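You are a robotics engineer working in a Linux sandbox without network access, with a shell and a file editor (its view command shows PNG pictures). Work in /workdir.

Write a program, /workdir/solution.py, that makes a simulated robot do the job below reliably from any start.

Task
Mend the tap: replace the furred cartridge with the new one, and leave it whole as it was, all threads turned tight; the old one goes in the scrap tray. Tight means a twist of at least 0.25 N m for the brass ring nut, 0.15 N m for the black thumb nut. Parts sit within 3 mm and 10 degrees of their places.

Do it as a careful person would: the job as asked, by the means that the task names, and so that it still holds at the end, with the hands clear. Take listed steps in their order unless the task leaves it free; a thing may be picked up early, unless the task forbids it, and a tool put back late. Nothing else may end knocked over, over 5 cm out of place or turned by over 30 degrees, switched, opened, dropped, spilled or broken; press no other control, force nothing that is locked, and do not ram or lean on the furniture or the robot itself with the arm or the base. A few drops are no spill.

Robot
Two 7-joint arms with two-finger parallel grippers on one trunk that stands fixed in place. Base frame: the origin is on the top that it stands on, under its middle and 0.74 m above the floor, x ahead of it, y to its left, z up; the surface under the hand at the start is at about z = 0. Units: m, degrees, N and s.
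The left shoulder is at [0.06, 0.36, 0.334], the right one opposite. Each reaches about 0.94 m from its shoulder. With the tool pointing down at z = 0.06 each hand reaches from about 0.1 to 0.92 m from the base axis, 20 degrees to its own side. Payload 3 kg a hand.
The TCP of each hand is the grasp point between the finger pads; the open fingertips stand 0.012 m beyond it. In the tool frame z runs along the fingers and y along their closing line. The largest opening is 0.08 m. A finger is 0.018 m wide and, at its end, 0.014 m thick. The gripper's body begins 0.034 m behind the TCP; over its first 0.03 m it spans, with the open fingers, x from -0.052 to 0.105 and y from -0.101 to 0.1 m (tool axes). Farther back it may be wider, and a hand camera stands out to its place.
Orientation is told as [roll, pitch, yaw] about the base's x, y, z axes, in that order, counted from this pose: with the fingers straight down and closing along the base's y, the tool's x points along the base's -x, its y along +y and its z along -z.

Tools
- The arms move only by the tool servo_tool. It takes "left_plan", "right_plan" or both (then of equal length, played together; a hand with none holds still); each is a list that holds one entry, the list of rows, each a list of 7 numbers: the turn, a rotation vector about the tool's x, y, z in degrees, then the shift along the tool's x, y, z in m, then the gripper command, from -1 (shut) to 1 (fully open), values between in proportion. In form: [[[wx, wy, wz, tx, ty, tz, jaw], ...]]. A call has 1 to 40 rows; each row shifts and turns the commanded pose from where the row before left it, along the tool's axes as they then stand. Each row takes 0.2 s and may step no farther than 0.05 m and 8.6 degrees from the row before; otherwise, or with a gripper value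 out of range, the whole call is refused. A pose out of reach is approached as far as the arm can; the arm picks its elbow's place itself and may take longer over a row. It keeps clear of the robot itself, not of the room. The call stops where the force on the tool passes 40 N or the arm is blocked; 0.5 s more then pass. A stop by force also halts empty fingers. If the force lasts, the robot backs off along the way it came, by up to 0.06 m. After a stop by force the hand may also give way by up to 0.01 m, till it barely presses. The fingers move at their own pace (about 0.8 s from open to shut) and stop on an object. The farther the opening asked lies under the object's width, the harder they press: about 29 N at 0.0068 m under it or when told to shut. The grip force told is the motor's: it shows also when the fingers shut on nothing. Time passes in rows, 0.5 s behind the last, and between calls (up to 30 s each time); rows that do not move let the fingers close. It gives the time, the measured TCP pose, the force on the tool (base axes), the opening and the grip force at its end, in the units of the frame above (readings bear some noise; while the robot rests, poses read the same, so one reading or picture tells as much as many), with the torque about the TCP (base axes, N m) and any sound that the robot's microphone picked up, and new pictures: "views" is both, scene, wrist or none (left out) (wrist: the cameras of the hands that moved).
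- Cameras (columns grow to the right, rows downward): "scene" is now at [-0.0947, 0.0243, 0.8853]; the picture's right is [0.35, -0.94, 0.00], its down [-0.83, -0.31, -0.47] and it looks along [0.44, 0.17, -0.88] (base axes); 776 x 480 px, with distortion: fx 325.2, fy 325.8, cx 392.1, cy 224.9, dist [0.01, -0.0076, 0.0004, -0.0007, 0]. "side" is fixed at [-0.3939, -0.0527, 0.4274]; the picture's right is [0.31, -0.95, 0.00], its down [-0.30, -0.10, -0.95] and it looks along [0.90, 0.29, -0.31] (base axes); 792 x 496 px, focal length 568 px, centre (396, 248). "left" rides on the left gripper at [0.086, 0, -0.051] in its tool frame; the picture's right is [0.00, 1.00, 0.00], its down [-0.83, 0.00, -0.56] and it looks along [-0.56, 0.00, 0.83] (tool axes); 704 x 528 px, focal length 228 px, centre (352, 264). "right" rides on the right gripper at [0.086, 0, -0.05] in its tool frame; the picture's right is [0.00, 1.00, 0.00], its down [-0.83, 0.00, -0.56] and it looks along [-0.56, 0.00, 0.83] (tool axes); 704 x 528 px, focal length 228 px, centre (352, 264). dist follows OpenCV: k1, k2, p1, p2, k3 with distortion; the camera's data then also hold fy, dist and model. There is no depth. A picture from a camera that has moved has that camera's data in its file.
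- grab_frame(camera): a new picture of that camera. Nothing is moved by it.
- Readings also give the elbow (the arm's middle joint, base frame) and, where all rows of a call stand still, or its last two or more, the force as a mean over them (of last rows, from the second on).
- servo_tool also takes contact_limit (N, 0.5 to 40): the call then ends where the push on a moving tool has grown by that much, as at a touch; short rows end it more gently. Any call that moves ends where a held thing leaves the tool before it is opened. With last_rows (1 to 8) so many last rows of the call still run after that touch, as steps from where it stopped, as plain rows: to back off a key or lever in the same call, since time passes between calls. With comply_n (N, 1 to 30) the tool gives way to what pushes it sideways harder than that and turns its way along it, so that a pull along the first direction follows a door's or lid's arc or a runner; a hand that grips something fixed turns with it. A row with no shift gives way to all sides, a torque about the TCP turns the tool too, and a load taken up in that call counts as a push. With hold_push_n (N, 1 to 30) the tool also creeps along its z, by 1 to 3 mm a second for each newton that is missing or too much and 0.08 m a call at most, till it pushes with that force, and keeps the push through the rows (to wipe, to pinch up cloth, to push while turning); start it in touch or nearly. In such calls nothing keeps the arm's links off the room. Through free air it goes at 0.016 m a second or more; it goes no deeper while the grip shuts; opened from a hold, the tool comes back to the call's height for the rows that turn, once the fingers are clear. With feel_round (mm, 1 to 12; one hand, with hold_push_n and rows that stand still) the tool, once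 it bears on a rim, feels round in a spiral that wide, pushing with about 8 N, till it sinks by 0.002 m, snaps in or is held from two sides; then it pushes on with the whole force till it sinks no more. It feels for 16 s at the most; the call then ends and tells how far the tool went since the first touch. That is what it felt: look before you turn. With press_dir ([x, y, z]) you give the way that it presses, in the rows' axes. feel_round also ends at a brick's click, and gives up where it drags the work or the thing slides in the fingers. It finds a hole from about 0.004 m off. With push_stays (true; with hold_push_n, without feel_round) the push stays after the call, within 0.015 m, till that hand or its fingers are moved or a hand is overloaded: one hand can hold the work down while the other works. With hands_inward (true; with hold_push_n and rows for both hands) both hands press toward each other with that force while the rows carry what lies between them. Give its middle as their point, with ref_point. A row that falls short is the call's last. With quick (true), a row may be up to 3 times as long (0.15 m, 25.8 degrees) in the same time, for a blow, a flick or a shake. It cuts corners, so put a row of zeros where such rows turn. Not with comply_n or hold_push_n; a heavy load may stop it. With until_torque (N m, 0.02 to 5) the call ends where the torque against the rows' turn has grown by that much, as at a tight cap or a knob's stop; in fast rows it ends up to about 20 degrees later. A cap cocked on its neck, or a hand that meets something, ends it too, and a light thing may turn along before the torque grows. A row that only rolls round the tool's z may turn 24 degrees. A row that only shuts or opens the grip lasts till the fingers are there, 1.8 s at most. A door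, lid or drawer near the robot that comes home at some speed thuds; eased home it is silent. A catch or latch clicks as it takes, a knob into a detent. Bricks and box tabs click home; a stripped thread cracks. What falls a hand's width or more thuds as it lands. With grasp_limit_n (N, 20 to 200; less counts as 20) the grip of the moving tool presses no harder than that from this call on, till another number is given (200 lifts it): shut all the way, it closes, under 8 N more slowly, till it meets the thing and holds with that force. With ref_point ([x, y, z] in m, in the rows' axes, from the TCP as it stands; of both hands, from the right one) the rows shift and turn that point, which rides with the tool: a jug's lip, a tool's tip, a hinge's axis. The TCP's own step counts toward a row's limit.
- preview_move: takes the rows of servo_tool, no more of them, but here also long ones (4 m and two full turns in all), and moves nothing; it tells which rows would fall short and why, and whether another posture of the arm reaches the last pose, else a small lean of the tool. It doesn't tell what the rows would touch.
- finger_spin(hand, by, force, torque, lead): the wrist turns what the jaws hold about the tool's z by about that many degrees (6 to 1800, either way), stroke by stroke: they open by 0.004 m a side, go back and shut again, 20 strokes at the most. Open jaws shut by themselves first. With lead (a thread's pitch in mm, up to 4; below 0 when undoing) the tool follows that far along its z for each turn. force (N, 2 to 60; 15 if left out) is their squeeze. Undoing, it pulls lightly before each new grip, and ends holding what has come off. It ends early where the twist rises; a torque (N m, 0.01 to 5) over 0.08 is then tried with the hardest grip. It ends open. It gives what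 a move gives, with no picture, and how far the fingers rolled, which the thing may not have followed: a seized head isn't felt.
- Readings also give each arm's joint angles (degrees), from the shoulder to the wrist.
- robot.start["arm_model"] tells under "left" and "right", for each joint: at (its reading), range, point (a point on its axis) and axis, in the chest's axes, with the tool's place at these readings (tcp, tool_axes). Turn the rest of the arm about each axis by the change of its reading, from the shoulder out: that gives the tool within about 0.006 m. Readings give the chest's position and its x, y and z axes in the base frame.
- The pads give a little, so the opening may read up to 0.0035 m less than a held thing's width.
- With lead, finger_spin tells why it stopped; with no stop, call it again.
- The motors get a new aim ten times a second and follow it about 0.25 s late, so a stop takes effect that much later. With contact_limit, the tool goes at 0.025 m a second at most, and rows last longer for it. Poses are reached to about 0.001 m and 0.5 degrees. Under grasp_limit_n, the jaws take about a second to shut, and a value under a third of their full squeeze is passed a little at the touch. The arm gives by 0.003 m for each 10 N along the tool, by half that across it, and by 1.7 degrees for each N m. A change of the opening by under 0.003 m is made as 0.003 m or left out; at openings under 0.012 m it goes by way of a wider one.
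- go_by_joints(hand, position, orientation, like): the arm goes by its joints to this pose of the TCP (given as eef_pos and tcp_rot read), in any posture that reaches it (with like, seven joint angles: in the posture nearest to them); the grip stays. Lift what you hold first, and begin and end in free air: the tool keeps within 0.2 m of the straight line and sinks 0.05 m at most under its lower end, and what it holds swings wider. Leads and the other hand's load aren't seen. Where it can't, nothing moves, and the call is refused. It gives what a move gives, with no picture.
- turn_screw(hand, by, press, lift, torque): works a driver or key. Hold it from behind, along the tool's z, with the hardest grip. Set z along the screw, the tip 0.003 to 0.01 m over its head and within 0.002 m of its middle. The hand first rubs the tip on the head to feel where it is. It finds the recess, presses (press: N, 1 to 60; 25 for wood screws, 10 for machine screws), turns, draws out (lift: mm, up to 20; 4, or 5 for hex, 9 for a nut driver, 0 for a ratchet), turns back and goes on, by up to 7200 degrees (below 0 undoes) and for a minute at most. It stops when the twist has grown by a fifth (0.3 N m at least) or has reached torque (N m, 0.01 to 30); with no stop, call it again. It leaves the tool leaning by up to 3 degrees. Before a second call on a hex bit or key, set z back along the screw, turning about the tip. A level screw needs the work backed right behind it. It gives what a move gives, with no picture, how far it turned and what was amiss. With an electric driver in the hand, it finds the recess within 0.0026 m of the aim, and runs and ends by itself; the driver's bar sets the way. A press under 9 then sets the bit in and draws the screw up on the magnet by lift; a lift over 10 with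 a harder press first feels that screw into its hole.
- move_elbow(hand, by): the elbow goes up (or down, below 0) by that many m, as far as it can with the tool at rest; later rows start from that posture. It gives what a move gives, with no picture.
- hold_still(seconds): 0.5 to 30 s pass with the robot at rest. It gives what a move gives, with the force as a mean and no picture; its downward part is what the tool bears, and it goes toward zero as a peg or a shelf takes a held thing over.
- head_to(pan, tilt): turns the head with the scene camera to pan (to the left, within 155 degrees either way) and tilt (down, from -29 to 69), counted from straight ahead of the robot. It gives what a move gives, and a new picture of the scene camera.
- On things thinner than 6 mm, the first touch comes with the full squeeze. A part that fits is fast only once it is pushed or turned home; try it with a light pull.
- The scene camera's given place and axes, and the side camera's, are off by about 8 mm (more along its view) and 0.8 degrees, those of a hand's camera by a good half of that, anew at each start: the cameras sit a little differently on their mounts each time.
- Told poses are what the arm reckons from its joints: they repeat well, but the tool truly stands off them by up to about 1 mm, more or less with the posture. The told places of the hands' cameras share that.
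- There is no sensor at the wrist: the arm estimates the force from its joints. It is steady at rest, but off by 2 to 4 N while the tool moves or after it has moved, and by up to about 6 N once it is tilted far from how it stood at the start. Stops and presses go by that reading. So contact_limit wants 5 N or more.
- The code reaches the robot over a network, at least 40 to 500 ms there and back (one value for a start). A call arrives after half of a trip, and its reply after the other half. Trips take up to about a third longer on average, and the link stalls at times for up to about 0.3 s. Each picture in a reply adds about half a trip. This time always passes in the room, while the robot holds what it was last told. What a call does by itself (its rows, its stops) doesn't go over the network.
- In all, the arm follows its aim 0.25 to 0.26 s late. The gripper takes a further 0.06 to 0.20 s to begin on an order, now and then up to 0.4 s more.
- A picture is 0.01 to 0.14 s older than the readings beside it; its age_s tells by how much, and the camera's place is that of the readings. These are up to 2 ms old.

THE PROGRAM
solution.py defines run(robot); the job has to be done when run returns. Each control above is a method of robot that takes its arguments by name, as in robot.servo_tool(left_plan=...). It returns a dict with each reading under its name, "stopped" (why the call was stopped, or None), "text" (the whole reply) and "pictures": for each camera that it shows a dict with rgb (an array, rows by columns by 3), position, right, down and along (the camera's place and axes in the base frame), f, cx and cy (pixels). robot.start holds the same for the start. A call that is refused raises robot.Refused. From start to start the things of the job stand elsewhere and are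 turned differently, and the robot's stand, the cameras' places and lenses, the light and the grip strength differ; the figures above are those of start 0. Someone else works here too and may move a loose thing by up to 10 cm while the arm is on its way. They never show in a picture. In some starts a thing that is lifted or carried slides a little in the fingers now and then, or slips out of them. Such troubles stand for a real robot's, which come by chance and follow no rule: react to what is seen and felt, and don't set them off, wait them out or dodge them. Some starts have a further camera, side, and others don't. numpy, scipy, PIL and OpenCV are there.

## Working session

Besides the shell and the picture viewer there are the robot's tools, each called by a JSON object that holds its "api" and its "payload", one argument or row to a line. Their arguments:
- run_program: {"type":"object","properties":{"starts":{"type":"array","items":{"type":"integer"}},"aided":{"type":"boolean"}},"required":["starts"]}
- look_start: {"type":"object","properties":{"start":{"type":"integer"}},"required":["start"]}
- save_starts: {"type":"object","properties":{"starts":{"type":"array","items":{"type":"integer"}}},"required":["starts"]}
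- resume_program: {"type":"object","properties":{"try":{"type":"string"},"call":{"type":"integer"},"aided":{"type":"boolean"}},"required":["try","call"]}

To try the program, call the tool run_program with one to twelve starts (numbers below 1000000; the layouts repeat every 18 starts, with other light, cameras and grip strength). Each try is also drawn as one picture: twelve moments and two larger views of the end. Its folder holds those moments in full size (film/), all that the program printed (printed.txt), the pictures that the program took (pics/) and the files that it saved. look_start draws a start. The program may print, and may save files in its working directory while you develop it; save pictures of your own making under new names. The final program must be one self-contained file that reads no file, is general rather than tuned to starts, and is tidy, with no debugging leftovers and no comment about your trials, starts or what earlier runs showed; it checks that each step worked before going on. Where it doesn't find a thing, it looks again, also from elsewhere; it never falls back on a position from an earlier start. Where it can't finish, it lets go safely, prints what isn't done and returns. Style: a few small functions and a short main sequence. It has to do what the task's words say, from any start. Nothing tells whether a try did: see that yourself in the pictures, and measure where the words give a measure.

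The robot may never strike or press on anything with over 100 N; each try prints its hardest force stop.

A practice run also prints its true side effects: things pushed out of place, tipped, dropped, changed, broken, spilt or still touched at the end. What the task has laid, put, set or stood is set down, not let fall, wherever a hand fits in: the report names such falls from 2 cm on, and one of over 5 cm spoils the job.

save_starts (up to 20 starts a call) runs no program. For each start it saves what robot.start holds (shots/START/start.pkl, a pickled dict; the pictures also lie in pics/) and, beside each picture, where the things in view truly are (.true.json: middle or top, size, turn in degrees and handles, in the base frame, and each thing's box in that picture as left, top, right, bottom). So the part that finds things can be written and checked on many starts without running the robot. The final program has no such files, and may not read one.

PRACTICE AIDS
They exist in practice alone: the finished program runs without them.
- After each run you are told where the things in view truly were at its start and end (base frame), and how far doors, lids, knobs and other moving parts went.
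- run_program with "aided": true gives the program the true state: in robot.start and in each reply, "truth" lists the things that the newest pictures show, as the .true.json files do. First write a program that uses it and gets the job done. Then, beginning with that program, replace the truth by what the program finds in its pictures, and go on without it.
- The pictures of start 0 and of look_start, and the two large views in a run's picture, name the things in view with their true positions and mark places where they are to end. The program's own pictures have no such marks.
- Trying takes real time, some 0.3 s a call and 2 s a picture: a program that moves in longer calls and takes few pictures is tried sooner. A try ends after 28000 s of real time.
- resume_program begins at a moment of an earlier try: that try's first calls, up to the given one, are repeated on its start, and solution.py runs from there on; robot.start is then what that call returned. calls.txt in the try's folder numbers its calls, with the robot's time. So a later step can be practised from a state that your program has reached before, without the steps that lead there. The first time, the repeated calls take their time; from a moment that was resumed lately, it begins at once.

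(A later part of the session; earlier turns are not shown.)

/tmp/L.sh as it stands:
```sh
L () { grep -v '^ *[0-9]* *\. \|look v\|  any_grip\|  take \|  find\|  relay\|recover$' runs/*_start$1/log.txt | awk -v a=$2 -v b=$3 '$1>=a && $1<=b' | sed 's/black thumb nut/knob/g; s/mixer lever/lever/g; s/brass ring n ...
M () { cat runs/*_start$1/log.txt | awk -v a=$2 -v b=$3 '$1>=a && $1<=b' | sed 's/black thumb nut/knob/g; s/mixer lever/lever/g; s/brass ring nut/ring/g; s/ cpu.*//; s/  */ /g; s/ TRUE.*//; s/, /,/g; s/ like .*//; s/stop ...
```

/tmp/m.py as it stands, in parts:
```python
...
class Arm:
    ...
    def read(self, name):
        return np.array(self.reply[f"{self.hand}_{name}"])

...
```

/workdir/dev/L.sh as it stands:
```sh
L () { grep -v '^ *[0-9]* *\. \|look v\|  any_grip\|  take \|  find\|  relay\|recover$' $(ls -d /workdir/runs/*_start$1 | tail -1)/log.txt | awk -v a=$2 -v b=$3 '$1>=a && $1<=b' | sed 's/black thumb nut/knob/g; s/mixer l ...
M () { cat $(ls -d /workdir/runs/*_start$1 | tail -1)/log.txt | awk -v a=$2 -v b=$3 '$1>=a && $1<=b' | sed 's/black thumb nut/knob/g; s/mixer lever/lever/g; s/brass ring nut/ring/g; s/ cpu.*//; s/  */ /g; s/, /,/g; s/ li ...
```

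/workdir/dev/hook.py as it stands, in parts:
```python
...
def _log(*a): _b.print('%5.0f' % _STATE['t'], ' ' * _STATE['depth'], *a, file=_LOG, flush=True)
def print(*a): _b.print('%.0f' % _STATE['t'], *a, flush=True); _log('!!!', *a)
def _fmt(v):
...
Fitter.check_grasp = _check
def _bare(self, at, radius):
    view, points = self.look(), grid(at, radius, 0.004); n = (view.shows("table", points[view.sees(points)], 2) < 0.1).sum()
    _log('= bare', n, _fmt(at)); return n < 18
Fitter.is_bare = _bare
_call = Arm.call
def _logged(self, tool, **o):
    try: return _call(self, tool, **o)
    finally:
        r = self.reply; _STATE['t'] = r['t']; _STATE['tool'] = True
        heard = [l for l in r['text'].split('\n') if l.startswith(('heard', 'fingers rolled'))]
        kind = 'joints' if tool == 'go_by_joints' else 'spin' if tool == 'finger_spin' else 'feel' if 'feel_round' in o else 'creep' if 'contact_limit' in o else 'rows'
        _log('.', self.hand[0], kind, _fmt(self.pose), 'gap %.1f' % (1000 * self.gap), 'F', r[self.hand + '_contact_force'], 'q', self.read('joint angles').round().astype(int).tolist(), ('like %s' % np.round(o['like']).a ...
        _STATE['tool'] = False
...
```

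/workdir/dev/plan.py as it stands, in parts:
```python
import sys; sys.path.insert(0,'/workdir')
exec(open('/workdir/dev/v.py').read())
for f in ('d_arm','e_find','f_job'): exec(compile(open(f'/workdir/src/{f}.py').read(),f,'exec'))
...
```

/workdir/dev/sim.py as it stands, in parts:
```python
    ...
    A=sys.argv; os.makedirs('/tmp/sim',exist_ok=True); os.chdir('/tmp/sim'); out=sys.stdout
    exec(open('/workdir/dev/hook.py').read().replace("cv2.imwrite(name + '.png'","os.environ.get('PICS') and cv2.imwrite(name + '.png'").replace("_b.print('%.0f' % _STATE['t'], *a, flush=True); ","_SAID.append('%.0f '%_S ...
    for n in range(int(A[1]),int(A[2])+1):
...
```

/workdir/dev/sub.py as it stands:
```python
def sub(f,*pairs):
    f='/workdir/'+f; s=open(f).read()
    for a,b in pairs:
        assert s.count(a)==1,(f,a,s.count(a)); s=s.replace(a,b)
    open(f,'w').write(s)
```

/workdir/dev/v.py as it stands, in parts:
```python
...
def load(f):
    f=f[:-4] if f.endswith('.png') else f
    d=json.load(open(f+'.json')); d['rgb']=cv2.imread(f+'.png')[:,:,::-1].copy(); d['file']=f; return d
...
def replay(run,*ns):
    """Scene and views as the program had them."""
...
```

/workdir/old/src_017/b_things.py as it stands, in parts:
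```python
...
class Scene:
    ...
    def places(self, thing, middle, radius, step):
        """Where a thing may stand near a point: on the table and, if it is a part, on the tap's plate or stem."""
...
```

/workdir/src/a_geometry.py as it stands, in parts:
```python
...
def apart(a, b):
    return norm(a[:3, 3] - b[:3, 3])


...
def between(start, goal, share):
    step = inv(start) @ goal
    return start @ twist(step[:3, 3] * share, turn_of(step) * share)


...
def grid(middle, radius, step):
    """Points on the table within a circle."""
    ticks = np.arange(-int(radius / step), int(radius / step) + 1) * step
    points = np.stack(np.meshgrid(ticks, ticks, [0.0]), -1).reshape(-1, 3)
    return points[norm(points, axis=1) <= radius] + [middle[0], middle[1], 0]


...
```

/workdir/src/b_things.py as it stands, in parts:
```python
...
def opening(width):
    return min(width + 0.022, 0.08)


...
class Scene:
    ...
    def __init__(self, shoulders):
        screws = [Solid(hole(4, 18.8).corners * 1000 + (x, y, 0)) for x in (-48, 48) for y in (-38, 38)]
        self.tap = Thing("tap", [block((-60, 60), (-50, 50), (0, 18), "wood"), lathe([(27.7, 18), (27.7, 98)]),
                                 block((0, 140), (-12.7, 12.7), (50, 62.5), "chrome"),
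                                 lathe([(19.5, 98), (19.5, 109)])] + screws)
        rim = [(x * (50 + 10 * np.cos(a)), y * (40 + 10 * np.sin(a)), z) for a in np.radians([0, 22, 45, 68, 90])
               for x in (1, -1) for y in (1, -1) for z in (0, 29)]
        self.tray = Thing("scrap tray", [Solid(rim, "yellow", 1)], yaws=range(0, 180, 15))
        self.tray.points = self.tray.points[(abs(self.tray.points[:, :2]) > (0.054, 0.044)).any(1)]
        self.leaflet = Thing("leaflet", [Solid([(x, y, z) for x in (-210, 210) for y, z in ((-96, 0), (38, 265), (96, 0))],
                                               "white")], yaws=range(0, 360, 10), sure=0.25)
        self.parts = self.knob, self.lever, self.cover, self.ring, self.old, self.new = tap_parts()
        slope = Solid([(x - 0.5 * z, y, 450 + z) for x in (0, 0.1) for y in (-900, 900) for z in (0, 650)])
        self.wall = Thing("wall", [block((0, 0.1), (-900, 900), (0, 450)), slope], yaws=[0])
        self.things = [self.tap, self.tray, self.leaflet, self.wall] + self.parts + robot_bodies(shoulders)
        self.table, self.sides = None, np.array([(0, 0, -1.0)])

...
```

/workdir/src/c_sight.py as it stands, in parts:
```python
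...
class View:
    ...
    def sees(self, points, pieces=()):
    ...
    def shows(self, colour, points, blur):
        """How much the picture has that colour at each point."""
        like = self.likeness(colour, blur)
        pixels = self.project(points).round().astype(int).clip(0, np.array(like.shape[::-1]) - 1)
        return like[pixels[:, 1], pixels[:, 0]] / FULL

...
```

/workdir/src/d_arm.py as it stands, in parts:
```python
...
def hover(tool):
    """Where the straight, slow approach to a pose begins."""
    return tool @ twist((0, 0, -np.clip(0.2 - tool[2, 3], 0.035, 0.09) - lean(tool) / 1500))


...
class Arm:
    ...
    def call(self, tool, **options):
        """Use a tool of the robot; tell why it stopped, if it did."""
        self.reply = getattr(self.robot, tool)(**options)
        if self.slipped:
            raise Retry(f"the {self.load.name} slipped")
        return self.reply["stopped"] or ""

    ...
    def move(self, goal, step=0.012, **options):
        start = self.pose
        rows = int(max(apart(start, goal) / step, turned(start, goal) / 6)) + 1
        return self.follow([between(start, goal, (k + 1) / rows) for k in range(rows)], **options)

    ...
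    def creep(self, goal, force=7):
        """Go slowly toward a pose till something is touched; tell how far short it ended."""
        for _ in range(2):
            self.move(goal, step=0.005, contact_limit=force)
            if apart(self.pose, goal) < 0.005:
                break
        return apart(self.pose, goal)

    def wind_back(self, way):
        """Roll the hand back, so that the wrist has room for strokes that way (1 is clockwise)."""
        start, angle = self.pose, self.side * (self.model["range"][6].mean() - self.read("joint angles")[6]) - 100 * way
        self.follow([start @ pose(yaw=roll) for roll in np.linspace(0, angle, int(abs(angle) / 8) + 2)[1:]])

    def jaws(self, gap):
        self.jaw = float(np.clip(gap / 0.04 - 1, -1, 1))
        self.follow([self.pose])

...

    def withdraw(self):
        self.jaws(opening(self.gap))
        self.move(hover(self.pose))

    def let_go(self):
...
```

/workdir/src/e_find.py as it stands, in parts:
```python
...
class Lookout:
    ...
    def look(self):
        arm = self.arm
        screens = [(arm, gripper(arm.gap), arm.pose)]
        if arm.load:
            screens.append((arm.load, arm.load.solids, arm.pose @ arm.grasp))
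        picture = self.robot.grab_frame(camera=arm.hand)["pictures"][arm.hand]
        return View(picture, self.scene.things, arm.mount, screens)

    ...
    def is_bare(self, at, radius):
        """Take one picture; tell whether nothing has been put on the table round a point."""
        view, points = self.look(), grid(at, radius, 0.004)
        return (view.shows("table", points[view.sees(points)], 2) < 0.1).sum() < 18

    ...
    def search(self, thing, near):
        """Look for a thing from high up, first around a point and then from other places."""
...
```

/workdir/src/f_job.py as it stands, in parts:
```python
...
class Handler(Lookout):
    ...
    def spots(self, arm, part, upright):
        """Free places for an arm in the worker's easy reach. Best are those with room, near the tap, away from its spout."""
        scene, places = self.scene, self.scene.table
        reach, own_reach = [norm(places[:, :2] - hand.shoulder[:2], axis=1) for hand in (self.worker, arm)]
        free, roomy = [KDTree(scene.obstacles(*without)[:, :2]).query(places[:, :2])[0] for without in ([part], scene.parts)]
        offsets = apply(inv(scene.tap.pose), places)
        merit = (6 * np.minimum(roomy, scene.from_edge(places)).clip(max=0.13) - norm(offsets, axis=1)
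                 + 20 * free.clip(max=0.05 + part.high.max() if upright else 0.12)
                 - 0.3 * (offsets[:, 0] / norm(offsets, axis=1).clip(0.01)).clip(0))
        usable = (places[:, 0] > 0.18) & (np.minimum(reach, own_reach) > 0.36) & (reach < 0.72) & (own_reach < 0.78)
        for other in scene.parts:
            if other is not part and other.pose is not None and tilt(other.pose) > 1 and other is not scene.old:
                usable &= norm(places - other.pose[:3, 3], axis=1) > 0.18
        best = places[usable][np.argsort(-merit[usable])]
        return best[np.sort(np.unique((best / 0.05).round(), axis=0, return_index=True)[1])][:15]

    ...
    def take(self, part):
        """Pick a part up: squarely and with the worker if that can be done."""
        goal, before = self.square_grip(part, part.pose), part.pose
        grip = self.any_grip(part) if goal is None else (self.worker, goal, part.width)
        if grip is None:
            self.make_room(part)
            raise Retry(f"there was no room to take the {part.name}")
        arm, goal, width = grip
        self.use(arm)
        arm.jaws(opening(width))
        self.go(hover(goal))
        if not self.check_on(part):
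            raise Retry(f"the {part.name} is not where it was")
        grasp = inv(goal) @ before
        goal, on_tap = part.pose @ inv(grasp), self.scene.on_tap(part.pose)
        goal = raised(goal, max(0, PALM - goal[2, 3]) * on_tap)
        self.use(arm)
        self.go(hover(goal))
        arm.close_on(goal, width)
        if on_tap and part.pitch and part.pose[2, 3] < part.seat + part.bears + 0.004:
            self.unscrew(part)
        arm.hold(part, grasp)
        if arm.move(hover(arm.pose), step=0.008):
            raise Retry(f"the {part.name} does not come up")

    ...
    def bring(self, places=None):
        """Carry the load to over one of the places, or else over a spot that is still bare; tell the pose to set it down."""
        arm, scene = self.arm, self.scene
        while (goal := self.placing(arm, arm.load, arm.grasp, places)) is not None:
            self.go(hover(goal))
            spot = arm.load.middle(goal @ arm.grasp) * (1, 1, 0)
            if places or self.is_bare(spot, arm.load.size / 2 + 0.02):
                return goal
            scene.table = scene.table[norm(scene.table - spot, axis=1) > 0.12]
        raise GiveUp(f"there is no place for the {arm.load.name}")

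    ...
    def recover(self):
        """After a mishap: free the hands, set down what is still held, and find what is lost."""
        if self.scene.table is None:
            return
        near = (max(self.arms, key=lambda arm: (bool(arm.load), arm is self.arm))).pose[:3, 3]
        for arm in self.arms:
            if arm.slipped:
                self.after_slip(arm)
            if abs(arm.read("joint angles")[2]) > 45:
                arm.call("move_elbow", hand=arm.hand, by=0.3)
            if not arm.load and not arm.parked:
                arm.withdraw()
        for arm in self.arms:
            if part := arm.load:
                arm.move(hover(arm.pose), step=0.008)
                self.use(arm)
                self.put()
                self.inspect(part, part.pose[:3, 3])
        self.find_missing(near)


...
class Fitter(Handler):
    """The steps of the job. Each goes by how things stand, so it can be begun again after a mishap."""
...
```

```bash
cd /workdir && source dev/L.sh; M 136 836 845 170 | sed 's/ q \[[^]]*\]//'; M 138 806 815 170 | sed 's/ q \[[^]]*\]//';  M 134 744 751 170 | sed 's/ q \[[^]]*\]//'; grep -h "passed its limit" runs/02[1-5]*/log.txt | sed 's/ q \[[^]]*\]//; s/  */ /g' | cut -c1-170 | head -30; ls runs/025_start139 | head -20; sed -n 1,12p runs/025_start139/calls.txt | cut -c1-250
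```

```text
 838 . r creep (318.4 -190.6 126.2 y-63 t0) gap 55.2 F [-2.9,-3.3,3.6] STOP16 changed by as much as was asked; the 
 840 . r creep (318.5 -191.1 124.9 y-63 t0) gap 55.2 F [-4.4,-8.5,16.8] ['heard: snap']
 841 . r rows (318.4 -191.3 124.9 y-63 t0) gap 77.0 F [-2.9,-1.8,1.5] 
 844 . r rows (317.3 -190.2 195.3 y-63 t0) gap 77.0 F [-1.2,-1.3,0.0] 
 844 look v048
 844 = confirm chrome cover@(318.3 -190.8 97.5 y-45 t0) share 0.62 TRUE [0.318,-0.191,0.112] z[0.098,0.126] y-35.0 t0
 844 fit_on lever@(511.8 -571.0 0.1 y-108 t0)
 844 take lever@(511.8 -571.0 0.1 y-108 t0)
 808 . l creep (375.1 247.4 125.5 y27 t0) gap 55.3 F [1.5,-1.6,3.1] STOP16 changed by as much as was asked; the 
 809 . l creep (375.2 247.4 124.1 y27 t0) gap 55.3 F [-0.1,-0.4,15.6] ['heard: snap']
 811 . l rows (375.2 247.5 124.1 y27 t0) gap 77.3 F [2.6,-2.5,1.2] 
 814 . l rows (374.7 247.5 195.6 y27 t0) gap 77.3 F [1.9,-1.6,0.6] 
 814 look v048
 814 = confirm chrome cover@(374.3 247.9 99.2 y-135 t0) share 0.66 
 814 fit_on lever@(612.5 524.8 0.1 y-108 t0)
 814 take lever@(612.5 524.8 0.1 y-108 t0)
 746 . r creep (318.0 -191.5 125.8 y-153 t0) gap 55.3 F [-1.1,-0.1,1.6] STOP16 changed by as much as was asked; the 
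 747 . r creep (317.8 -191.3 124.6 y-153 t0) gap 55.3 F [-6.2,0.8,16.5] ['heard: snap']
 749 . r rows (317.7 -191.3 124.6 y-153 t0) gap 77.3 F [-0.8,-0.3,1.5] 
 750 . r rows (317.6 -191.8 195.4 y-153 t0) gap 77.3 F [0.7,0.0,0.4] 
 750 look v047
 750 = confirm chrome cover@(317.7 -191.8 98.3 y-45 t0) share 0.66 
 750 fit_on lever@(401.2 -505.5 0.1 y-108 t0)
 750 take lever@(401.2 -505.5 0.1 y-108 t0)
 294 . r creep (472.5 -594.0 28.3 y-108 t0) gap 54.6 F [1.9, 0.1, 1.7] stopped in row 19 (right hand): the force on the tool passed its limit at 40 N (the readin 
 785 . l creep (375.0 247.6 122.5 y26 t0) gap 55.1 F [1.0, 0.7, -0.5] stopped in row 2 (left hand): the force on the tool passed its limit at 55 N (the readings ['heard: 
 285 . r creep (511.6 -571.8 12.2 y-108 t0) gap 37.5 F [-2.6, -1.3, 2.8] stopped in row 19 (right hand): the force on the tool passed its limit at 40 N (the readin 
 845 . r creep (318.3 -190.9 122.7 y-81 t0) gap 55.1 F [-1.0, -2.2, 2.5] stopped in row 2 (right hand): the force on the tool passed its limit at 81 N (the reading 
 430 . r creep (638.6 -507.6 19.1 y-54 t0) gap 48.4 F [-1.2, -0.6, -0.6] stopped in row 19 (right hand): the force on the tool passed its limit at 40 N (the readin 
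 1113 . l creep (417.1 424.3 18.6 y-126 t0) gap 48.6 F [0.1, -1.0, -1.1] stopped in row 19 (left hand): the force on the tool passed its limit at 40 N (the reading 
calls.txt
film.png
log.txt
printed.txt
solution.py
v001.json
v001.png
v002.json
v002.png
v003.json
v003.png
v004.json
v004.png
v005.json
v005.png
v006.json
v006.png
v007.json
v007.png
v008.json
1 7.5 s go_by_joints
2 10.1 s go_by_joints
3 12.3 s go_by_joints
4 12.6 s grab_frame
5 16.6 s go_by_joints
6 16.9 s grab_frame
7 20.9 s go_by_joints
8 21.2 s grab_frame
9 25.4 s go_by_joints
10 25.7 s grab_frame
11 29.7 s go_by_joints
12 30.0 s grab_frame
```

```bash
cd /workdir && python3 - <<'E'
import glob,re
tot=0
for f in sorted(glob.glob('runs/0[12]*/log.txt')):
    if f<'runs/018': continue
    L=open(f).read().split('\n'); ins=False
    for a,b in zip(L,L[1:]):
        if 'insert (' in a: ins=True
        if '= confirm' in a or '!!!' in a: ins=False
        if ' creep ' in a and not ins:
            tot+=1
            if ' creep ' in b:
                c=lambda s: re.sub(r' q \[[^]]*\]','',re.sub(' +',' ',s))[:100]
                print(f[5:18],c(a),'|',c(b))
print(tot)
E
```

```text
018_start105/  470 . r creep (494.8 -381.9 71.3 y-90 t0) gap 8.3 F [-1.4, -0.8, 1.9] stopped in row 19 (right hand |  471 . r creep (494.9 -381.9 71.3 y-90 t0) gap 8.3 F [-0.6, 0.5, 0.6] stopped in row 2 (right hand):
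018_start105/  503 . r creep (251.4 229.7 62.6 y18 t15) gap 8.5 F [1.7, -2.3, 3.1] stopped in row 21 (right hand): |  504 . r creep (250.9 230.3 62.3 y18 t15) gap 8.5 F [1.5, -2.7, 1.4] stopped in row 2 (right hand): 
018_start105/  653 . r creep (357.2 -345.6 18.7 y72 t30) gap 0.0 F [-1.1, -3.3, 0.6]  |  655 . r creep (365.1 -321.9 18.1 y72 t30) gap 0.0 F [-1.5, -4.6, -0.9] 
018_start105/  701 . r creep (361.2 -334.3 17.6 y72 t30) gap 0.0 F [-1.3, -2.7, 1.2]  |  703 . r creep (368.8 -312.0 18.4 y72 t30) gap 0.0 F [-1.9, -3.4, 0.3] 
018_start106/  540 . l creep (465.5 285.2 443.1 y143 t15) gap 8.6 F [-1.3, 0.6, 0.3]  |  548 . l creep (465.4 284.0 244.0 y143 t15) gap 8.6 F [-1.3, 1.1, 0.9] 
018_start106/  548 . l creep (465.4 284.0 244.0 y143 t15) gap 8.6 F [-1.3, 1.1, 0.9]  |  557 . l creep (465.3 282.8 62.5 y143 t15) gap 8.6 F [0.4, 1.2, 1.0] stopped in row 37 (left hand): 
018_start107/  470 . l creep (163.7 39.7 71.2 y18 t15) gap 8.4 F [0.3, 0.7, 2.5] stopped in row 21 (left hand): th |  472 . l creep (163.6 39.9 71.2 y18 t15) gap 8.4 F [-0.1, 0.5, 1.9] stopped in row 2 (left hand): th
019_start120/  608 . l creep (183.2 71.2 71.2 y72 t0) gap 8.3 F [-1.5, 0.6, 1.5] stopped in row 19 (left hand): th |  610 . l creep (183.8 70.8 70.8 y72 t0) gap 8.3 F [-0.3, 0.8, 1.7] stopped in row 2 (left hand): the
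019_start123/  306 . r creep (387.3 -543.3 16.4 y-108 t0) gap 37.2 F [2.3, 0.4, -2.5] stopped in row 19 (right han |  308 . r creep (387.6 -542.9 14.6 y-108 t0) gap 37.2 F [2.2, 1.8, -1.0] stopped in row 2 (right hand
019_start123/  1201 . r creep (627.3 -523.1 22.6 y-54 t0) gap 48.7 F [0.3, 1.4, 0.7] stopped in row 19 (right hand |  1202 . r creep (627.2 -523.0 22.5 y-54 t0) gap 48.7 F [2.1, 0.2, 2.2] stopped in row 2 (right hand)
019_start123/  1270 . r creep (568.8 -607.2 82.9 y-72 t15) gap 4.7 F [1.1, 1.9, 2.1] stopped in row 18 (right hand |  1271 . r creep (568.8 -607.5 82.8 y-72 t15) gap 4.7 F [0.7, 0.6, -0.7] stopped in row 3 (right hand
019_start124/  562 . l creep (148.2 36.5 72.1 y-0 t0) gap 8.3 F [-0.2, -0.6, -1.4] stopped in row 19 (left hand):  |  564 . l creep (148.1 35.9 72.1 y-0 t0) gap 8.3 F [-1.1, 3.1, 9.9] stopped in row 2 (left hand): the
020_start13/l  1103 . r creep (347.4 -488.4 135.3 y-136 t37) gap 37.4 F [-2.4, -0.1, -2.4]  |  1109 . r creep (346.7 -488.5 28.6 y-136 t37) gap 37.4 F [-1.2, -0.8, -1.1] stopped in row 23 (right
020_start13/l  1109 . r creep (346.7 -488.5 28.6 y-136 t37) gap 37.4 F [-1.2, -0.8, -1.1] stopped in row 23 (right |  1110 . r creep (346.5 -488.5 28.6 y-136 t37) gap 37.4 F [-1.4, -1.5, -0.3] stopped in row 2 (right 
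020_start4/lo  803 . r creep (129.9 262.3 39.8 y126 t55) gap 0.0 F [-1.3, -1.3, 0.7]  |  804 . r creep (129.9 262.3 40.0 y126 t55) gap 0.0 F [-1.3, -1.4, 0.7] 
020_start4/lo  890 . r creep (127.4 257.3 43.3 y108 t55) gap 0.0 F [-2.0, -3.0, 0.3]  |  891 . r creep (127.4 257.2 43.3 y108 t55) gap 0.0 F [-2.0, -2.9, 0.3] 
020_start4/lo  964 . r creep (129.7 262.6 40.0 y126 t55) gap 0.0 F [0.6, -2.2, -0.1]  |  965 . r creep (130.0 262.5 40.1 y126 t55) gap 0.0 F [0.7, -2.2, -0.1] 
020_start4/lo  1043 . l creep (130.9 262.6 42.3 y126 t55) gap 0.0 F [2.7, 3.7, 0.6]  |  1044 . l creep (131.0 262.6 42.4 y126 t55) gap 0.0 F [2.6, 3.6, 0.6] 
020_start4/lo  1124 . r creep (132.1 262.6 43.3 y126 t55) gap 0.0 F [-0.8, -0.2, 0.8]  |  1125 . r creep (131.1 262.8 43.3 y126 t55) gap 0.0 F [-1.2, -0.4, 1.1] 
020_start4/lo  1212 . r creep (126.4 256.5 42.4 y108 t55) gap 0.0 F [-1.0, -2.8, -0.4]  |  1213 . r creep (126.4 256.4 42.5 y108 t55) gap 0.0 F [-1.0, -2.8, -0.4] 
020_start4/lo  1309 . r creep (131.2 262.8 42.8 y126 t55) gap 0.0 F [-0.8, -2.7, 1.5]  |  1310 . r creep (131.3 262.8 43.0 y126 t55) gap 0.0 F [-0.8, -2.6, 1.5] 
020_start4/lo  1394 . r creep (125.9 256.9 40.6 y108 t55) gap 0.0 F [-1.6, -0.2, -1.5]  |  1394 . r creep (125.8 256.9 40.5 y108 t55) gap 0.0 F [-1.5, -0.2, -1.6] 
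020_start4/lo  1487 . r creep (131.9 263.5 42.9 y126 t55) gap 0.0 F [-0.2, 0.1, 0.0]  |  1488 . r creep (132.0 263.4 43.0 y126 t55) gap 0.0 F [-0.2, 0.1, 0.0] 
020_start4/lo  1565 . l creep (131.0 263.0 42.7 y126 t55) gap 0.0 F [1.4, 2.9, -1.2]  |  1566 . l creep (131.0 263.0 42.8 y126 t55) gap 0.0 F [1.5, 2.8, -1.2] 
020_start4/lo  1648 . r creep (131.0 262.9 41.4 y127 t55) gap 0.0 F [-0.8, -1.5, 0.0]  |  1649 . r creep (131.0 262.8 41.5 y127 t55) gap 0.0 F [-0.8, -1.5, 0.0] 
020_start7/lo  362 . l creep (517.8 379.0 16.5 y90 t45) gap 23.2 F [-1.1, -0.2, 0.4] stopped in row 25 (left hand) |  363 . l creep (517.6 382.2 15.3 y90 t45) gap 23.2 F [-0.4, 0.5, 0.6] stopped in row 2 (left hand): 
021_start134/  504 . r creep (633.6 -672.6 69.4 y-162 t10) gap 8.3 F [1.5, 0.4, 2.0] stopped in row 20 (right hand |  505 . r creep (634.1 -673.5 69.6 y-162 t10) gap 8.3 F [1.0, 1.0, 1.6] stopped in row 2 (right hand)
021_start139/  248 . r creep (188.7 -14.9 16.6 y18 t0) gap 23.3 F [-0.7, -0.7, 4.7] stopped in row 19 (right hand) |  249 . r creep (188.7 -14.9 16.7 y18 t0) gap 23.3 F [-0.9, -0.8, 2.7] stopped in row 2 (right hand):
021_start139/  503 . r creep (150.4 -189.5 114.8 y159 t55) gap 30.5 F [-0.4, -0.3, 0.2]  |  504 . r creep (150.5 -189.5 114.9 y159 t55) gap 30.5 F [-0.5, -0.4, 0.3] 
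021_start139/  515 . r creep (148.8 -187.6 113.9 y159 t55) gap 31.4 F [-1.3, -1.6, 1.3]  |  516 . r creep (148.8 -187.6 114.0 y159 t55) gap 31.4 F [-1.3, -1.5, 1.3] 
021_start139/  526 . r creep (149.2 -189.1 114.6 y159 t55) gap 31.4 F [1.0, -0.5, 1.8]  |  527 . r creep (149.3 -189.0 114.7 y159 t55) gap 31.4 F [0.9, -0.6, 1.9] 
021_start139/  538 . r creep (148.6 -187.1 112.8 y159 t55) gap 31.4 F [-1.0, -1.2, 1.8]  |  539 . r creep (148.7 -187.2 112.9 y159 t55) gap 31.4 F [-1.1, -1.2, 1.6] 
021_start139/  549 . r creep (150.3 -188.9 115.1 y159 t55) gap 31.4 F [-0.8, -1.2, -0.1]  |  550 . r creep (150.5 -188.9 115.2 y159 t55) gap 31.4 F [-0.8, -1.3, 0.1] 
021_start139/  560 . r creep (148.6 -187.4 113.8 y159 t55) gap 31.4 F [0.3, -1.7, 1.4]  |  561 . r creep (148.8 -187.5 113.9 y159 t55) gap 31.4 F [0.3, -1.8, 1.3] 
021_start139/  572 . r creep (149.1 -188.1 114.0 y159 t55) gap 31.4 F [-0.8, -1.1, 0.9]  |  573 . r creep (149.2 -188.1 114.1 y159 t55) gap 31.4 F [-0.7, -1.0, 1.0] 
021_start139/  583 . r creep (147.7 -187.3 113.2 y159 t55) gap 31.4 F [-0.6, -2.6, 1.3]  |  584 . r creep (148.1 -187.3 113.5 y159 t55) gap 31.4 F [-0.7, -2.4, 1.4] 
021_start139/  595 . r creep (149.5 -188.1 114.1 y159 t55) gap 31.4 F [0.6, 0.3, 1.9]  |  596 . r creep (149.5 -188.1 114.2 y159 t55) gap 31.4 F [0.6, 0.5, 1.8] 
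021_start139/  606 . r creep (149.5 -189.0 115.2 y159 t55) gap 31.4 F [-0.3, -1.4, 1.2]  |  607 . r creep (149.6 -189.0 115.3 y159 t55) gap 31.4 F [-0.4, -1.6, 1.2] 
021_start139/  617 . r creep (150.0 -189.2 115.0 y159 t55) gap 31.4 F [0.2, -2.3, 0.7]  |  618 . r creep (150.1 -189.2 115.1 y159 t55) gap 31.4 F [0.2, -2.2, 0.5] 
021_start139/  629 . r creep (149.8 -188.5 114.4 y159 t55) gap 31.4 F [-0.8, -0.9, 0.2]  |  630 . r creep (149.9 -188.5 114.5 y159 t55) gap 31.4 F [-0.7, -0.9, 0.5] 
025_start7/lo  566 . l creep (496.9 401.7 68.1 y90 t50) gap 8.4 F [0.9, 0.5, -1.1] stopped in row 26 (left hand):  |  567 . l creep (497.2 400.4 68.1 y90 t50) gap 8.3 F [-0.5, -0.7, -1.7] stopped in row 2 (left hand):
566
```

```bash
cd /workdir && grep -h "= confirm furred\|= recognise furred\|= confirm scrap" runs/025*/log.txt runs/016*/log.txt | sed 's/  */ /g; s/ cpu.*//' | cut -c1-170; source dev/L.sh; M 139 440 490 150 | grep -v joints | sed 's/ q \[[^]]*\]//'
```

```text
 494 = confirm furred cartridge@(318.3 -190.8 78.6 y-45 t0) share 0.50 TRUE [0.317, -0.192, 0.118] z[0.078, 0.157] y-45.0 t0
 506 = confirm scrap tray@(495.2 -382.1 -0.0 y135 t0) share 0.82 TRUE [0.495, -0.382, 0.015] z[0.0, 0.03] y-45.0 t0
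 516 = confirm furred cartridge@(496.5 -381.7 4.0 y-91 t0) share 0.51 TRUE [0.495, -0.382, 0.044] z[0.004, 0.083] y-90.0 t0
 468 = confirm furred cartridge@(318.0 -190.9 78.6 y-45 t0) share 0.53 TRUE [0.317, -0.192, 0.118] z[0.078, 0.157] y-45.0 t0
 479 = confirm scrap tray@(494.8 -382.5 -0.0 y135 t0) share 0.84 TRUE [0.495, -0.382, 0.015] z[0.0, 0.03] y-45.0 t0
 488 = confirm furred cartridge@(496.3 -382.2 4.0 y-91 t0) share 0.58 TRUE [0.495, -0.382, 0.044] z[0.004, 0.083] y-90.0 t0
 487 = confirm furred cartridge@(375.2 247.4 79.0 y-136 t0) share 0.65 TRUE [0.374, 0.248, 0.118] z[0.078, 0.157] y-135.0 t0
 500 = confirm scrap tray@(183.5 70.5 0.0 y45 t0) share 0.76 TRUE [0.184, 0.071, 0.015] z[0.0, 0.03] y-135.0 t0
 509 = confirm furred cartridge@(184.4 70.8 5.0 y162 t0) share 0.58 TRUE [0.185, 0.072, 0.044] z[0.004, 0.083] y162.0 t0
 459 = confirm furred cartridge@(318.7 -190.5 78.7 y-45 t0) share 0.67 TRUE [0.317, -0.192, 0.118] z[0.078, 0.157] y-45.0 t0
 474 = confirm scrap tray@(495.4 -381.8 0.0 y135 t0) share 0.77 TRUE [0.495, -0.382, 0.015] z[0.0, 0.03] y-45.0 t0
 483 = confirm furred cartridge@(495.6 -382.1 5.1 y-90 t0) share 0.61 TRUE [0.494, -0.382, 0.044] z[0.004, 0.083] y-90.0 t0
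 446 . r spin (318.8 -190.6 132.2 y73 t0) gap 48.7 F [0.7,-2.2,-1.4] it has come off its thread and is still held ['fin
 449 . r rows (318.4 -191.1 200.9 y73 t0) gap 48.5 F [0.5,-1.2,0.9] 
 449 put
 454 look v029
 454 = bare 0 [469,-595,0]
 459 . r creep (468.7 -595.2 19.6 y-72 t0) gap 48.2 F [0.1,-1.5,2.7] STOP19 changed by as much as was asked; the 
 460 . r rows (468.7 -595.1 19.5 y-72 t0) gap 70.2 F [0.0,-1.3,2.7] 
 463 . r rows (468.4 -594.6 110.4 y-72 t0) gap 70.2 F [0.3,-2.3,0.6] 
 463 look v030
 463 = confirm ring@(468.7 -594.3 0.1 y-45 t0) share 0.66 TRUE [0.469,-0.593,0.009] z[0.0,0.017] y84.0 t0
 463 scrap furred cartridge@(318.0 -190.9 78.0 y-45 t0)
 463 take furred cartridge@(318.0 -190.9 78.0 y-45 t0)
 465 . r rows (468.5 -594.7 110.2 y-72 t0) gap 31.2 F [0.3,-2.1,0.3] 
 468 look v031
 468 = confirm furred cartridge@(318.0 -190.9 78.6 y-45 t0) share 0.53 TRUE [0.317,-0.192,0.118] z[0.078,0.157] y-45.0 t0
 472 . r creep (318.1 -191.3 141.7 y-45 t1) gap 31.2 F [-1.4,-1.4,2.7] 
 473 . r rows (318.2 -191.1 142.0 y-45 t0) gap 31.2 F [-1.2,-1.5,2.8] 
 474 . r rows (318.2 -191.1 142.0 y-44 t0) gap 8.5 F [-1.2,-0.9,2.7] 
 477 . r rows (317.8 -190.8 200.5 y-44 t0) gap 8.5 F [-0.5,-2.0,0.0] 
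 479 look v032
 479 = confirm scrap tray@(494.8 -382.5 -0.0 y135 t0) share 0.84 TRUE [0.495,-0.382,0.015] z[0.0,0.03] y-45.0 t0
 479 put [[495,-382,4]]
 484 . r creep (496.2 -381.8 67.8 y-90 t0) gap 8.5 F [1.1,-0.6,2.0] STOP19 changed by as much as was asked; the 
 486 . r rows (496.1 -381.8 67.7 y-90 t0) gap 30.5 F [1.3,-0.6,1.6] 
 488 . r rows (496.2 -381.9 158.4 y-90 t0) gap 30.5 F [-1.0,-1.2,0.2] 
 488 look v033
 488 = confirm furred cartridge@(496.3 -382.2 4.0 y-91 t0) share 0.58 TRUE [0.495,-0.382,0.044] z[0.004,0.083] y-90.0 t0
 488 fit_on new cartridge@(82.3 -162.7 0.0 y67 t0)
 488 relay new cartridge@(82.3 -162.7 0.0 y67 t0)
 488 take new cartridge@(82.3 -162.7 0.0 y67 t0)
 488 any_grip new cartridge@(82.3 -162.7 0.0 y67 t0)
 488 = any_grip new cartridge@(82.3 -162.7 0.0 y67 t0) [right (82.3 -162.7 64.0 y-113 t140) 0.009] share 0.58 TRUE [0.084,-0.163,0.04] z[0.0,0.079] y6
 490 . r rows (496.3 -381.9 158.4 y-90 t0) gap 30.5 F [-1.0,-1.2,0.3] 
```

```bash
cd /workdir && python3 - <<'E'
import glob,re
for f in sorted(glob.glob('runs/02*/log.txt')):
    qs=[(int(l.split()[0]),eval(m.group(1))) for l in open(f) if (m:=re.search(r' q (\[[^]]*\])',l))]
    if qs:
        t,q=max(qs,key=lambda a:abs(a[1][2])); print(f[5:18],len(qs),t,q,sum(abs(q[2])>30 for _,q in qs))
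E
grep -n "ROLL\|RECOVERED\|BACK\|STUCK" runs/025_start15/printed.txt runs/025_start16/printed.txt | cut -d: -f3- | sed 's/  */ /g' | cut -c1-120 | head -60
```

```text
020_start0/lo 227 238 [-24, -37, 50, 164, 37, 48, 111] 8
020_start11/l 292 241 [-23, -36, 49, 164, 37, 49, 111] 2
020_start13/l 341 1109 [-123, -34, 120, 166, 159, 44, -187] 15
020_start16/l 224 261 [-20, -47, 57, 166, 48, 56, 112] 2
020_start3/lo 300 217 [76, -45, -51, 167, -43, 53, -200] 2
020_start4/lo 525 238 [-24, -37, 49, 164, 37, 49, 111] 2
020_start7/lo 204 230 [-23, -37, 48, 164, 37, 48, 111] 2
020_start8/lo 359 224 [77, -46, -52, 167, -44, 54, -198] 2
021_start132/ 207 240 [76, -44, -50, 167, -42, 53, -199] 10
021_start133/ 235 255 [-23, -36, 49, 164, 37, 48, 111] 2
021_start134/ 241 234 [76, -44, -51, 167, -43, 54, -199] 16
021_start135/ 220 259 [-24, -37, 50, 164, 38, 49, 110] 2
021_start136/ 225 904 [-33, -63, 87, 166, 80, 65, 120] 63
021_start137/ 307 1473 [68, -15, -56, 167, -31, 25, -186] 68
021_start138/ 232 272 [-23, -37, 49, 164, 37, 48, 111] 7
021_start139/ 179 240 [77, -45, -51, 167, -43, 54, -200] 4
024_start13/l 39 56 [3, 5, -6, 150, 1, 25, 80] 0
025_start0/lo 481 237 [-30, -33, 59, 165, 43, 42, 116] 2
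025_start136/ 254 247 [75, -44, -50, 168, -42, 53, -198] 10
025_start137/ 88 228 [-30, -32, 59, 164, 43, 42, 116] 4
025_start139/ 284 249 [75, -44, -50, 167, -41, 53, -197] 4
025_start15/l 165 363 [109, -99, -66, 159, -70, 107, -209] 17
025_start16/l 155 426 [105, -99, -66, 158, -71, 107, -209] 18
025_start3/lo 117 225 [75, -43, -49, 167, -41, 53, -198] 4
025_start7/lo 395 1103 [-29, -17, 58, 167, 34, 27, 116] 10
332 ROLL [ 22.4 -38.8 12.1 166.9 9.6 51.7 75.9] None
334 ROLL [ 4.5 -43.4 31.8 166.1 26.1 55.5 113.3] None
336 ROLL [-33.9 -82.3 64. 160.6 62.7 90.9 119.1] None
337 ROLL [-33.8 -82.2 63.9 160.6 62.6 90.9 119.1] None
338 ROLL [-33.8 -82.2 63.9 160.6 62.6 90.9 119.1] None
339 ROLL [-33.8 -82.2 63.9 160.6 62.6 90.9 119.1] None
340 ROLL [-33.8 -82.2 63.9 160.6 62.6 90.9 119.1] None
343 RECOVERED [-35.4 -82.6 58.2 157.7 57.5 94.4 119. ] [ 0.3182 -0.1915 0.2855]
347 BACK [ 32.7 -38.1 0.5 166.9 0.4 51.3 32.7]
350 ROLL [ 41.6 -38.6 -9.6 166.9 -7.5 51.5 -11.1] None
352 ROLL [ 51.5 -40.1 -20.5 166.5 -16.3 53. -54.5] None
355 ROLL [ 61.3 -43. -31.2 165.9 -25.2 55.4 -97.9] None
358 ROLL [ 70.8 -47.5 -41. 165. -34. 59.4 -140.9] None
360 ROLL [ 79.3 -53.8 -49.4 164. -42.3 64.9 -184. ] None
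363 ROLL [ 108.7 -98.7 -65.5 159.2 -69.9 106.8 -208.7] None
364 ROLL [ 109.1 -98.5 -65.5 159.2 -69.8 106.7 -208.7] None
368 RECOVERED [ 111.3 -96.1 -59.3 156.2 -63.8 107.8 -208.3] [ 0.3168 -0.189 0.2855]
375 BACK [ 33.5 -38.1 -0.4 166.9 -0.3 51.3 33.2]
411 ROLL [ 36.2 -36.7 -9.3 165.7 -6.9 51. -17. ] None
414 ROLL [ 46.4 -38. -20.4 165.2 -15.7 52.3 -60.1] None
417 ROLL [ 55.4 -40.7 -30. 164.8 -23.6 54.2 -104. ] None
420 ROLL [ 64.9 -45. -40. 164.1 -32.4 57.8 -147.3] None
423 ROLL [ 73.8 -51.1 -48.9 163.1 -40.9 63. -190.7] None
426 ROLL [ 105.1 -98.7 -65.9 158.1 -70.7 107.1 -208.8] None
427 ROLL [ 105.4 -98.6 -65.9 158.1 -70.6 107. -209. ] None
431 RECOVERED [ 107.5 -96.2 -59.8 155. -64.8 108.2 -208.5] [0.3381 0.209 0.286 ]
439 BACK [ 27.4 -36.3 0.5 165.8 0.3 50.5 27.6]
442 ROLL [ 17.3 -36.9 11.7 165.6 8.8 51.2 71.3] None
444 ROLL [ 3.4 -39.9 26.9 165.1 21. 53.5 112. ] None
447 ROLL [-38.7 -78.6 63.9 159.9 61.9 87.6 118.6] None
448 ROLL [-38.7 -78.5 63.8 159.9 61.9 87.6 118.6] None
449 ROLL [-38.7 -78.5 63.8 159.9 61.9 87.6 118.6] None
450 ROLL [-38.7 -78.5 63.8 159.9 61.9 87.6 118.6] None
452 ROLL [-38.7 -78.5 63.8 159.9 61.9 87.6 118.6] None
456 RECOVERED [-40. -79.4 58.4 157.1 57.1 91.5 118.7] [0.3391 0.2123 0.2849]
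456 STUCK there is no free way for the hand
```

```bash
cd /workdir && source dev/L.sh; M 137 60 245 170 | grep "spin\|unscrew\|creep\|joints" | sed 's/ F \[[^]]*\]//' | tail -14; M 136 350 490 170 | grep "spin\|unscrew" | sed 's/ F \[[^]]*\]//'; grep -h " spin " runs/025_start{0,7,3}/log.txt | sed 's/ F \[[^]]*\]//; s/  */ /g' | cut -c1-150
```

```text
 67 . l joints (365.9 251.8 339.6 y-9 t0) gap 79.9 q [20,-42,-1,155,-1,66,-169] 
 75 . l joints (510.5 407.9 148.7 y16 t0) gap 79.9 q [-3,3,-3,146,0,30,-170] 
 79 . l joints (510.9 408.7 148.1 y141 t0) gap 79.9 q [1,3,-7,146,1,30,-46] 
 83 . l joints (510.7 408.4 148.1 y-94 t0) gap 79.9 q [6,3,-12,147,1,30,79] 
 107 . l joints (374.9 247.3 200.0 y-153 t0) gap 45.9 q [19,-25,1,166,0,39,46] 
 109 . l creep (375.4 247.2 164.9 y-153 t0) gap 45.9 q [19,-18,1,168,1,31,46] 
 111 unscrew knob@(375.1 247.2 150.0 y-135 t0)
 144 . l spin (375.4 247.7 166.0 y-153 t1) gap 38.5 q [4,-19,19,167,13,32,37] ['fingers rolled: -360.0']
 178 . l spin (374.8 247.3 167.3 y-155 t0) gap 37.7 q [-6,-21,31,167,20,33,31] ['fingers rolled: -360.0']
 210 . l spin (375.2 247.7 167.3 y-151 t0) gap 37.7 q [-1,-20,25,167,16,32,37] ['fingers rolled: -360.0']
 228 . l spin (375.5 246.2 173.8 y-54 t0) gap 23.7 q [-30,-32,59,164,43,42,116] it has come off its thread and is still held ['fingers rolled: -280.0']
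 233 . l joints (426.3 452.4 104.6 y-162 t0) gap 23.3 q [-20,1,6,160,0,19,4] 
 238 . l creep (426.4 452.1 14.8 y-162 t0) gap 23.3 q [-14,20,0,157,1,3,3] STOP19 changed by as much as was asked; the 
 245 . l joints (374.6 247.1 200.0 y-135 t0) gap 60.3 q [20,-25,0,166,0,39,65] 
 377 . r spin (318.4 -191.1 125.7 y-45 t1) gap 73.1 q [39,-14,-7,173,-2,21,-100] ['fingers rolled: -360.0']
 411 . r spin (318.2 -191.1 125.3 y-21 t1) gap 73.1 q [46,-14,-16,172,-12,21,-118] ['fingers rolled: -360.0']
 448 . r spin (319.2 -191.1 126.4 y-14 t1) gap 73.9 q [46,-14,-16,172,-11,23,-126] ['fingers rolled: -360.0']
 470 . r spin (318.5 -191.3 131.5 y76 t0) gap 48.7 q [65,-18,-40,172,-28,25,-204] it has come off its thread and is still held ['fingers rolled: -270.0'
 151 . l spin (374.8 247.1 165.8 y-153 t1) gap 38.6 q [2, -19, 21, 167, 12, 32, 39] ['fingers rolled: -360.0']
 183 . l spin (375.3 247.5 166.5 y-157 t1) gap 37.8 q [-5, -20, 29, 167, 17, 33, 31] ['fingers rolled: -360.0']
 217 . l spin (374.9 247.5 167.9 y-153 t0) gap 37.6 q [0, -20, 24, 167, 15, 32, 36] ['fingers rolled: -360.0']
 237 . l spin (374.4 247.6 173.2 y-54 t0) gap 23.7 q [-30, -33, 59, 165, 43, 42, 116] it has come off its thread and is still held ['fingers rolled: -
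 318 . l spin (374.6 247.5 165.6 y-171 t0) gap 37.9 q [-4, -20, 28, 167, 18, 32, 17] ['fingers rolled: -360.0']
 349 . l spin (374.5 247.3 166.9 y-152 t1) gap 38.4 q [-1, -20, 25, 168, 16, 32, 37] ['fingers rolled: -360.0']
 382 . l spin (374.9 247.4 167.5 y-154 t0) gap 38.4 q [-7, -21, 32, 167, 20, 33, 33] ['fingers rolled: -360.0']
 399 . l spin (375.0 247.7 173.4 y-61 t0) gap 24.4 q [-24, -28, 51, 166, 36, 39, 114] it has come off its thread and is still held ['fingers rolled: -
 1019 . l spin (374.8 247.5 125.4 y153 t1) gap 73.1 q [-6, -10, 29, 168, 14, 23, -16] ['fingers rolled: -360.0']
 1051 . l spin (375.2 247.5 125.3 y-155 t1) gap 73.6 q [-14, -12, 39, 168, 18, 22, 33] ['fingers rolled: -360.0']
 1086 . l spin (374.8 247.3 126.2 y-153 t0) gap 73.8 q [-17, -12, 42, 167, 20, 23, 33] ['fingers rolled: -360.0']
 1103 . l spin (374.2 247.7 130.2 y-61 t0) gap 48.9 q [-29, -17, 58, 167, 34, 27, 116] it has come off its thread and is still held ['fingers rolled: 
 139 . r spin (318.9 -190.5 164.6 y-27 t0) gap 38.8 q [57, -25, -30, 171, -23, 34, -104] ['fingers rolled: -360.0']
 172 . r spin (319.1 -190.5 166.1 y-6 t0) gap 38.2 q [55, -26, -28, 171, -22, 33, -126] ['fingers rolled: -360.0']
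 207 . r spin (318.7 -190.4 167.5 y-7 t0) gap 38.1 q [52, -25, -23, 171, -18, 34, -128] ['fingers rolled: -360.0']
 224 . r spin (318.7 -190.7 172.9 y81 t0) gap 23.9 q [70, -32, -46, 170, -37, 40, -202] it has come off its thread and is still held ['fingers rolled:
 335 . r spin (319.0 -190.5 126.3 y-45 t1) gap 73.1 q [38, -14, -6, 172, -2, 22, -101] ['fingers rolled: -360.0']
 367 . r spin (318.5 -190.5 126.1 y-21 t0) gap 73.1 q [46, -14, -16, 172, -10, 22, -119] ['fingers rolled: -360.0']
 402 . r spin (318.1 -190.4 125.6 y-15 t0) gap 73.6 q [46, -14, -16, 172, -10, 22, -125] ['fingers rolled: -360.0']
 418 . r spin (318.9 -189.5 131.9 y76 t0) gap 48.7 q [64, -18, -38, 171, -27, 25, -204] it has come off its thread and is still held ['fingers rolled:
```

```bash
cd /workdir && cp -r src /tmp/src_bak_026 && cat > /tmp/e1.py <<'E'
exec(open('/workdir/dev/sub.py').read())
sub('src/d_arm.py',
('''        """Go slowly toward a pose till something is touched; tell how far short it ended."""
        for _ in range(2):
            self.move(goal, step=0.005, contact_limit=force)
            if apart(self.pose, goal) < 0.005:
                break
        return apart(self.pose, goal)
''','''        """Go toward a pose till something is touched, the last bit very slowly; tell how far short it ended."""
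        if (way := apart(self.pose, goal)) > 0.02:
            self.move(between(goal, self.pose, 0.012 / way), step=0.005, contact_limit=force)
        self.move(goal, step=0.0012, contact_limit=force)
        return apart(self.pose, goal)
'''),
('''    def withdraw(self):
        self.jaws(opening(self.gap))
        self.move(hover(self.pose))
''','''    def rise(self):
        """Draw the hand straight back, and bring the elbow up if turning a nut has swung it aside."""
        stopped = self.move(hover(self.pose), step=0.008)
        if not stopped and abs(self.read("joint angles")[2]) > 45:
            self.wind_back(0)
            self.call("move_elbow", hand=self.hand, by=0.3)
        return stopped

    def withdraw(self):
        self.jaws(opening(self.gap))
        self.rise()
'''))
sub('src/f_job.py',
('''        if arm.move(hover(arm.pose), step=0.008):
''','''        if arm.rise():
'''),
('''            if abs(arm.read("joint angles")[2]) > 45:
                arm.call("move_elbow", hand=arm.hand, by=0.3)
''',''),
('''                arm.move(hover(arm.pose), step=0.008)
''','''                arm.rise()
'''),
('''            if places or self.is_bare(spot, arm.load.size / 2 + 0.02):
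                return goal
            scene.table = scene.table[norm(scene.table - spot, axis=1) > 0.12]
''','''            if places or len(scene.cluttered) > 2 or self.is_bare(spot, arm.load.size / 2 + 0.02):
                return goal
            scene.cluttered.append(spot)
'''),
('''        best = places[usable]''','''        for spot in scene.cluttered:
            usable &= norm(places - spot, axis=1) > 0.12
        best = places[usable]'''))
sub('src/b_things.py',
('''        self.table, self.sides = None, np.array([(0, 0, -1.0)])''','''        self.table, self.sides, self.cluttered = None, np.array([(0, 0, -1.0)]), []'''))
sub('src/e_find.py',
('''        return (view.shows("table", points[view.sees(points)], 2) < 0.1).sum() < 18''',
'''        in_plain_view = np.all([view.sees(points + aside) for aside in grid((0, 0), 0.015, 0.01)], axis=0)
        return (view.shows("table", points[in_plain_view], 2) < 0.1).sum() < 18'''))
sub('dev/hook.py',
('''def _bare(self, at, radius):
    view, points = self.look(), grid(at, radius, 0.004); n = (view.shows("table", points[view.sees(points)], 2) < 0.1).sum()
    _log('= bare', n, _fmt(at)); return n < 18
''','''_is_bare = Fitter.is_bare
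def _bare(self, at, radius):
    r = _is_bare(self, at, radius); _log('= bare', r, _fmt(at)); return r
'''),
("kind = 'joints' if", "kind = 'elbow' if tool == 'move_elbow' else 'joints' if"))
E
python3 /tmp/e1.py; cat > /tmp/k9.py <<'E'
exec(open('/workdir/dev/v.py').read())
for run in sorted(glob.glob('/workdir/runs/025_*')):
    if not os.path.exists(run+'/log.txt'): continue
    L=open(run+'/log.txt').read().split('\n'); out=[]
    for a,b in zip(L,L[1:]):
        if '= bare' in b:
            n=int(a.split('v')[-1]); at=np.array(eval(b[b.index('['):]))/1000
            S,(v,)=replay(os.path.basename(run),n); p=[p for p in S.parts if p.name==v.d['load']][0]
            pts=grid(at,p.size/2+.02,.004); c=time.process_time()
            ok=np.all([v.sees(pts+s) for s in grid((0,0),.015,.01)],axis=0)
            out.append('%s %s>%d/%d%%'%(p.name.split()[-1][:4],b.split()[3],(v.shows('table',pts[ok],2)<.1).sum(),100*ok.mean()))
    print(run[-8:],*out,'%.2f'%(time.process_time()-c),sep=', ')
E
python3 /tmp/k9.py
```

```text
5_start0, nut 0>0/100%, leve 17>0/54%, leve 6>0/49%, leve 0>0/82%, cove 0>0/81%, cove 0>0/82%, 0.08
start136, nut 0>0/100%, leve 18>0/46%, leve 13>0/46%, cove 0>0/85%, nut 0>0/97%, cart 5>0/94%, 0.09
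start137, nut 0>0/100%, leve 25>0/46%, leve 36>15/50%, leve 31>0/46%, leve 20>0/49%, leve 61>0/49%, leve 32>0/43%, leve 37>0/40%, leve 42>0/36%, leve 44>14/43%, leve 30>0/45%, leve 29>0/46%, leve 48>0/44%, leve 42>0/30%, 0.08
start139, nut 0>0/100%, leve 14>0/46%, cove 0>0/86%, nut 0>0/99%, cart 0>0/97%, 0.09
_start15, 0.09
_start16, 0.09
5_start3, nut 0>0/100%, leve 9>0/52%, cove 0>0/84%, nut 0>0/95%, 0.07
5_start7, cart 0>0/90%, cart 0>0/100%, nut 0>0/100%, cart 0>0/100%, leve 22>0/56%, leve 21>0/52%, leve 20>0/51%, leve 18>0/52%, leve 25>0/53%, leve 23>0/54%, leve 16>0/46%, leve 2>0/78%, cove 0>0/84%, cove 5>0/69%, nut 0>0/95%, nut 1>0/94%, 0.06
```

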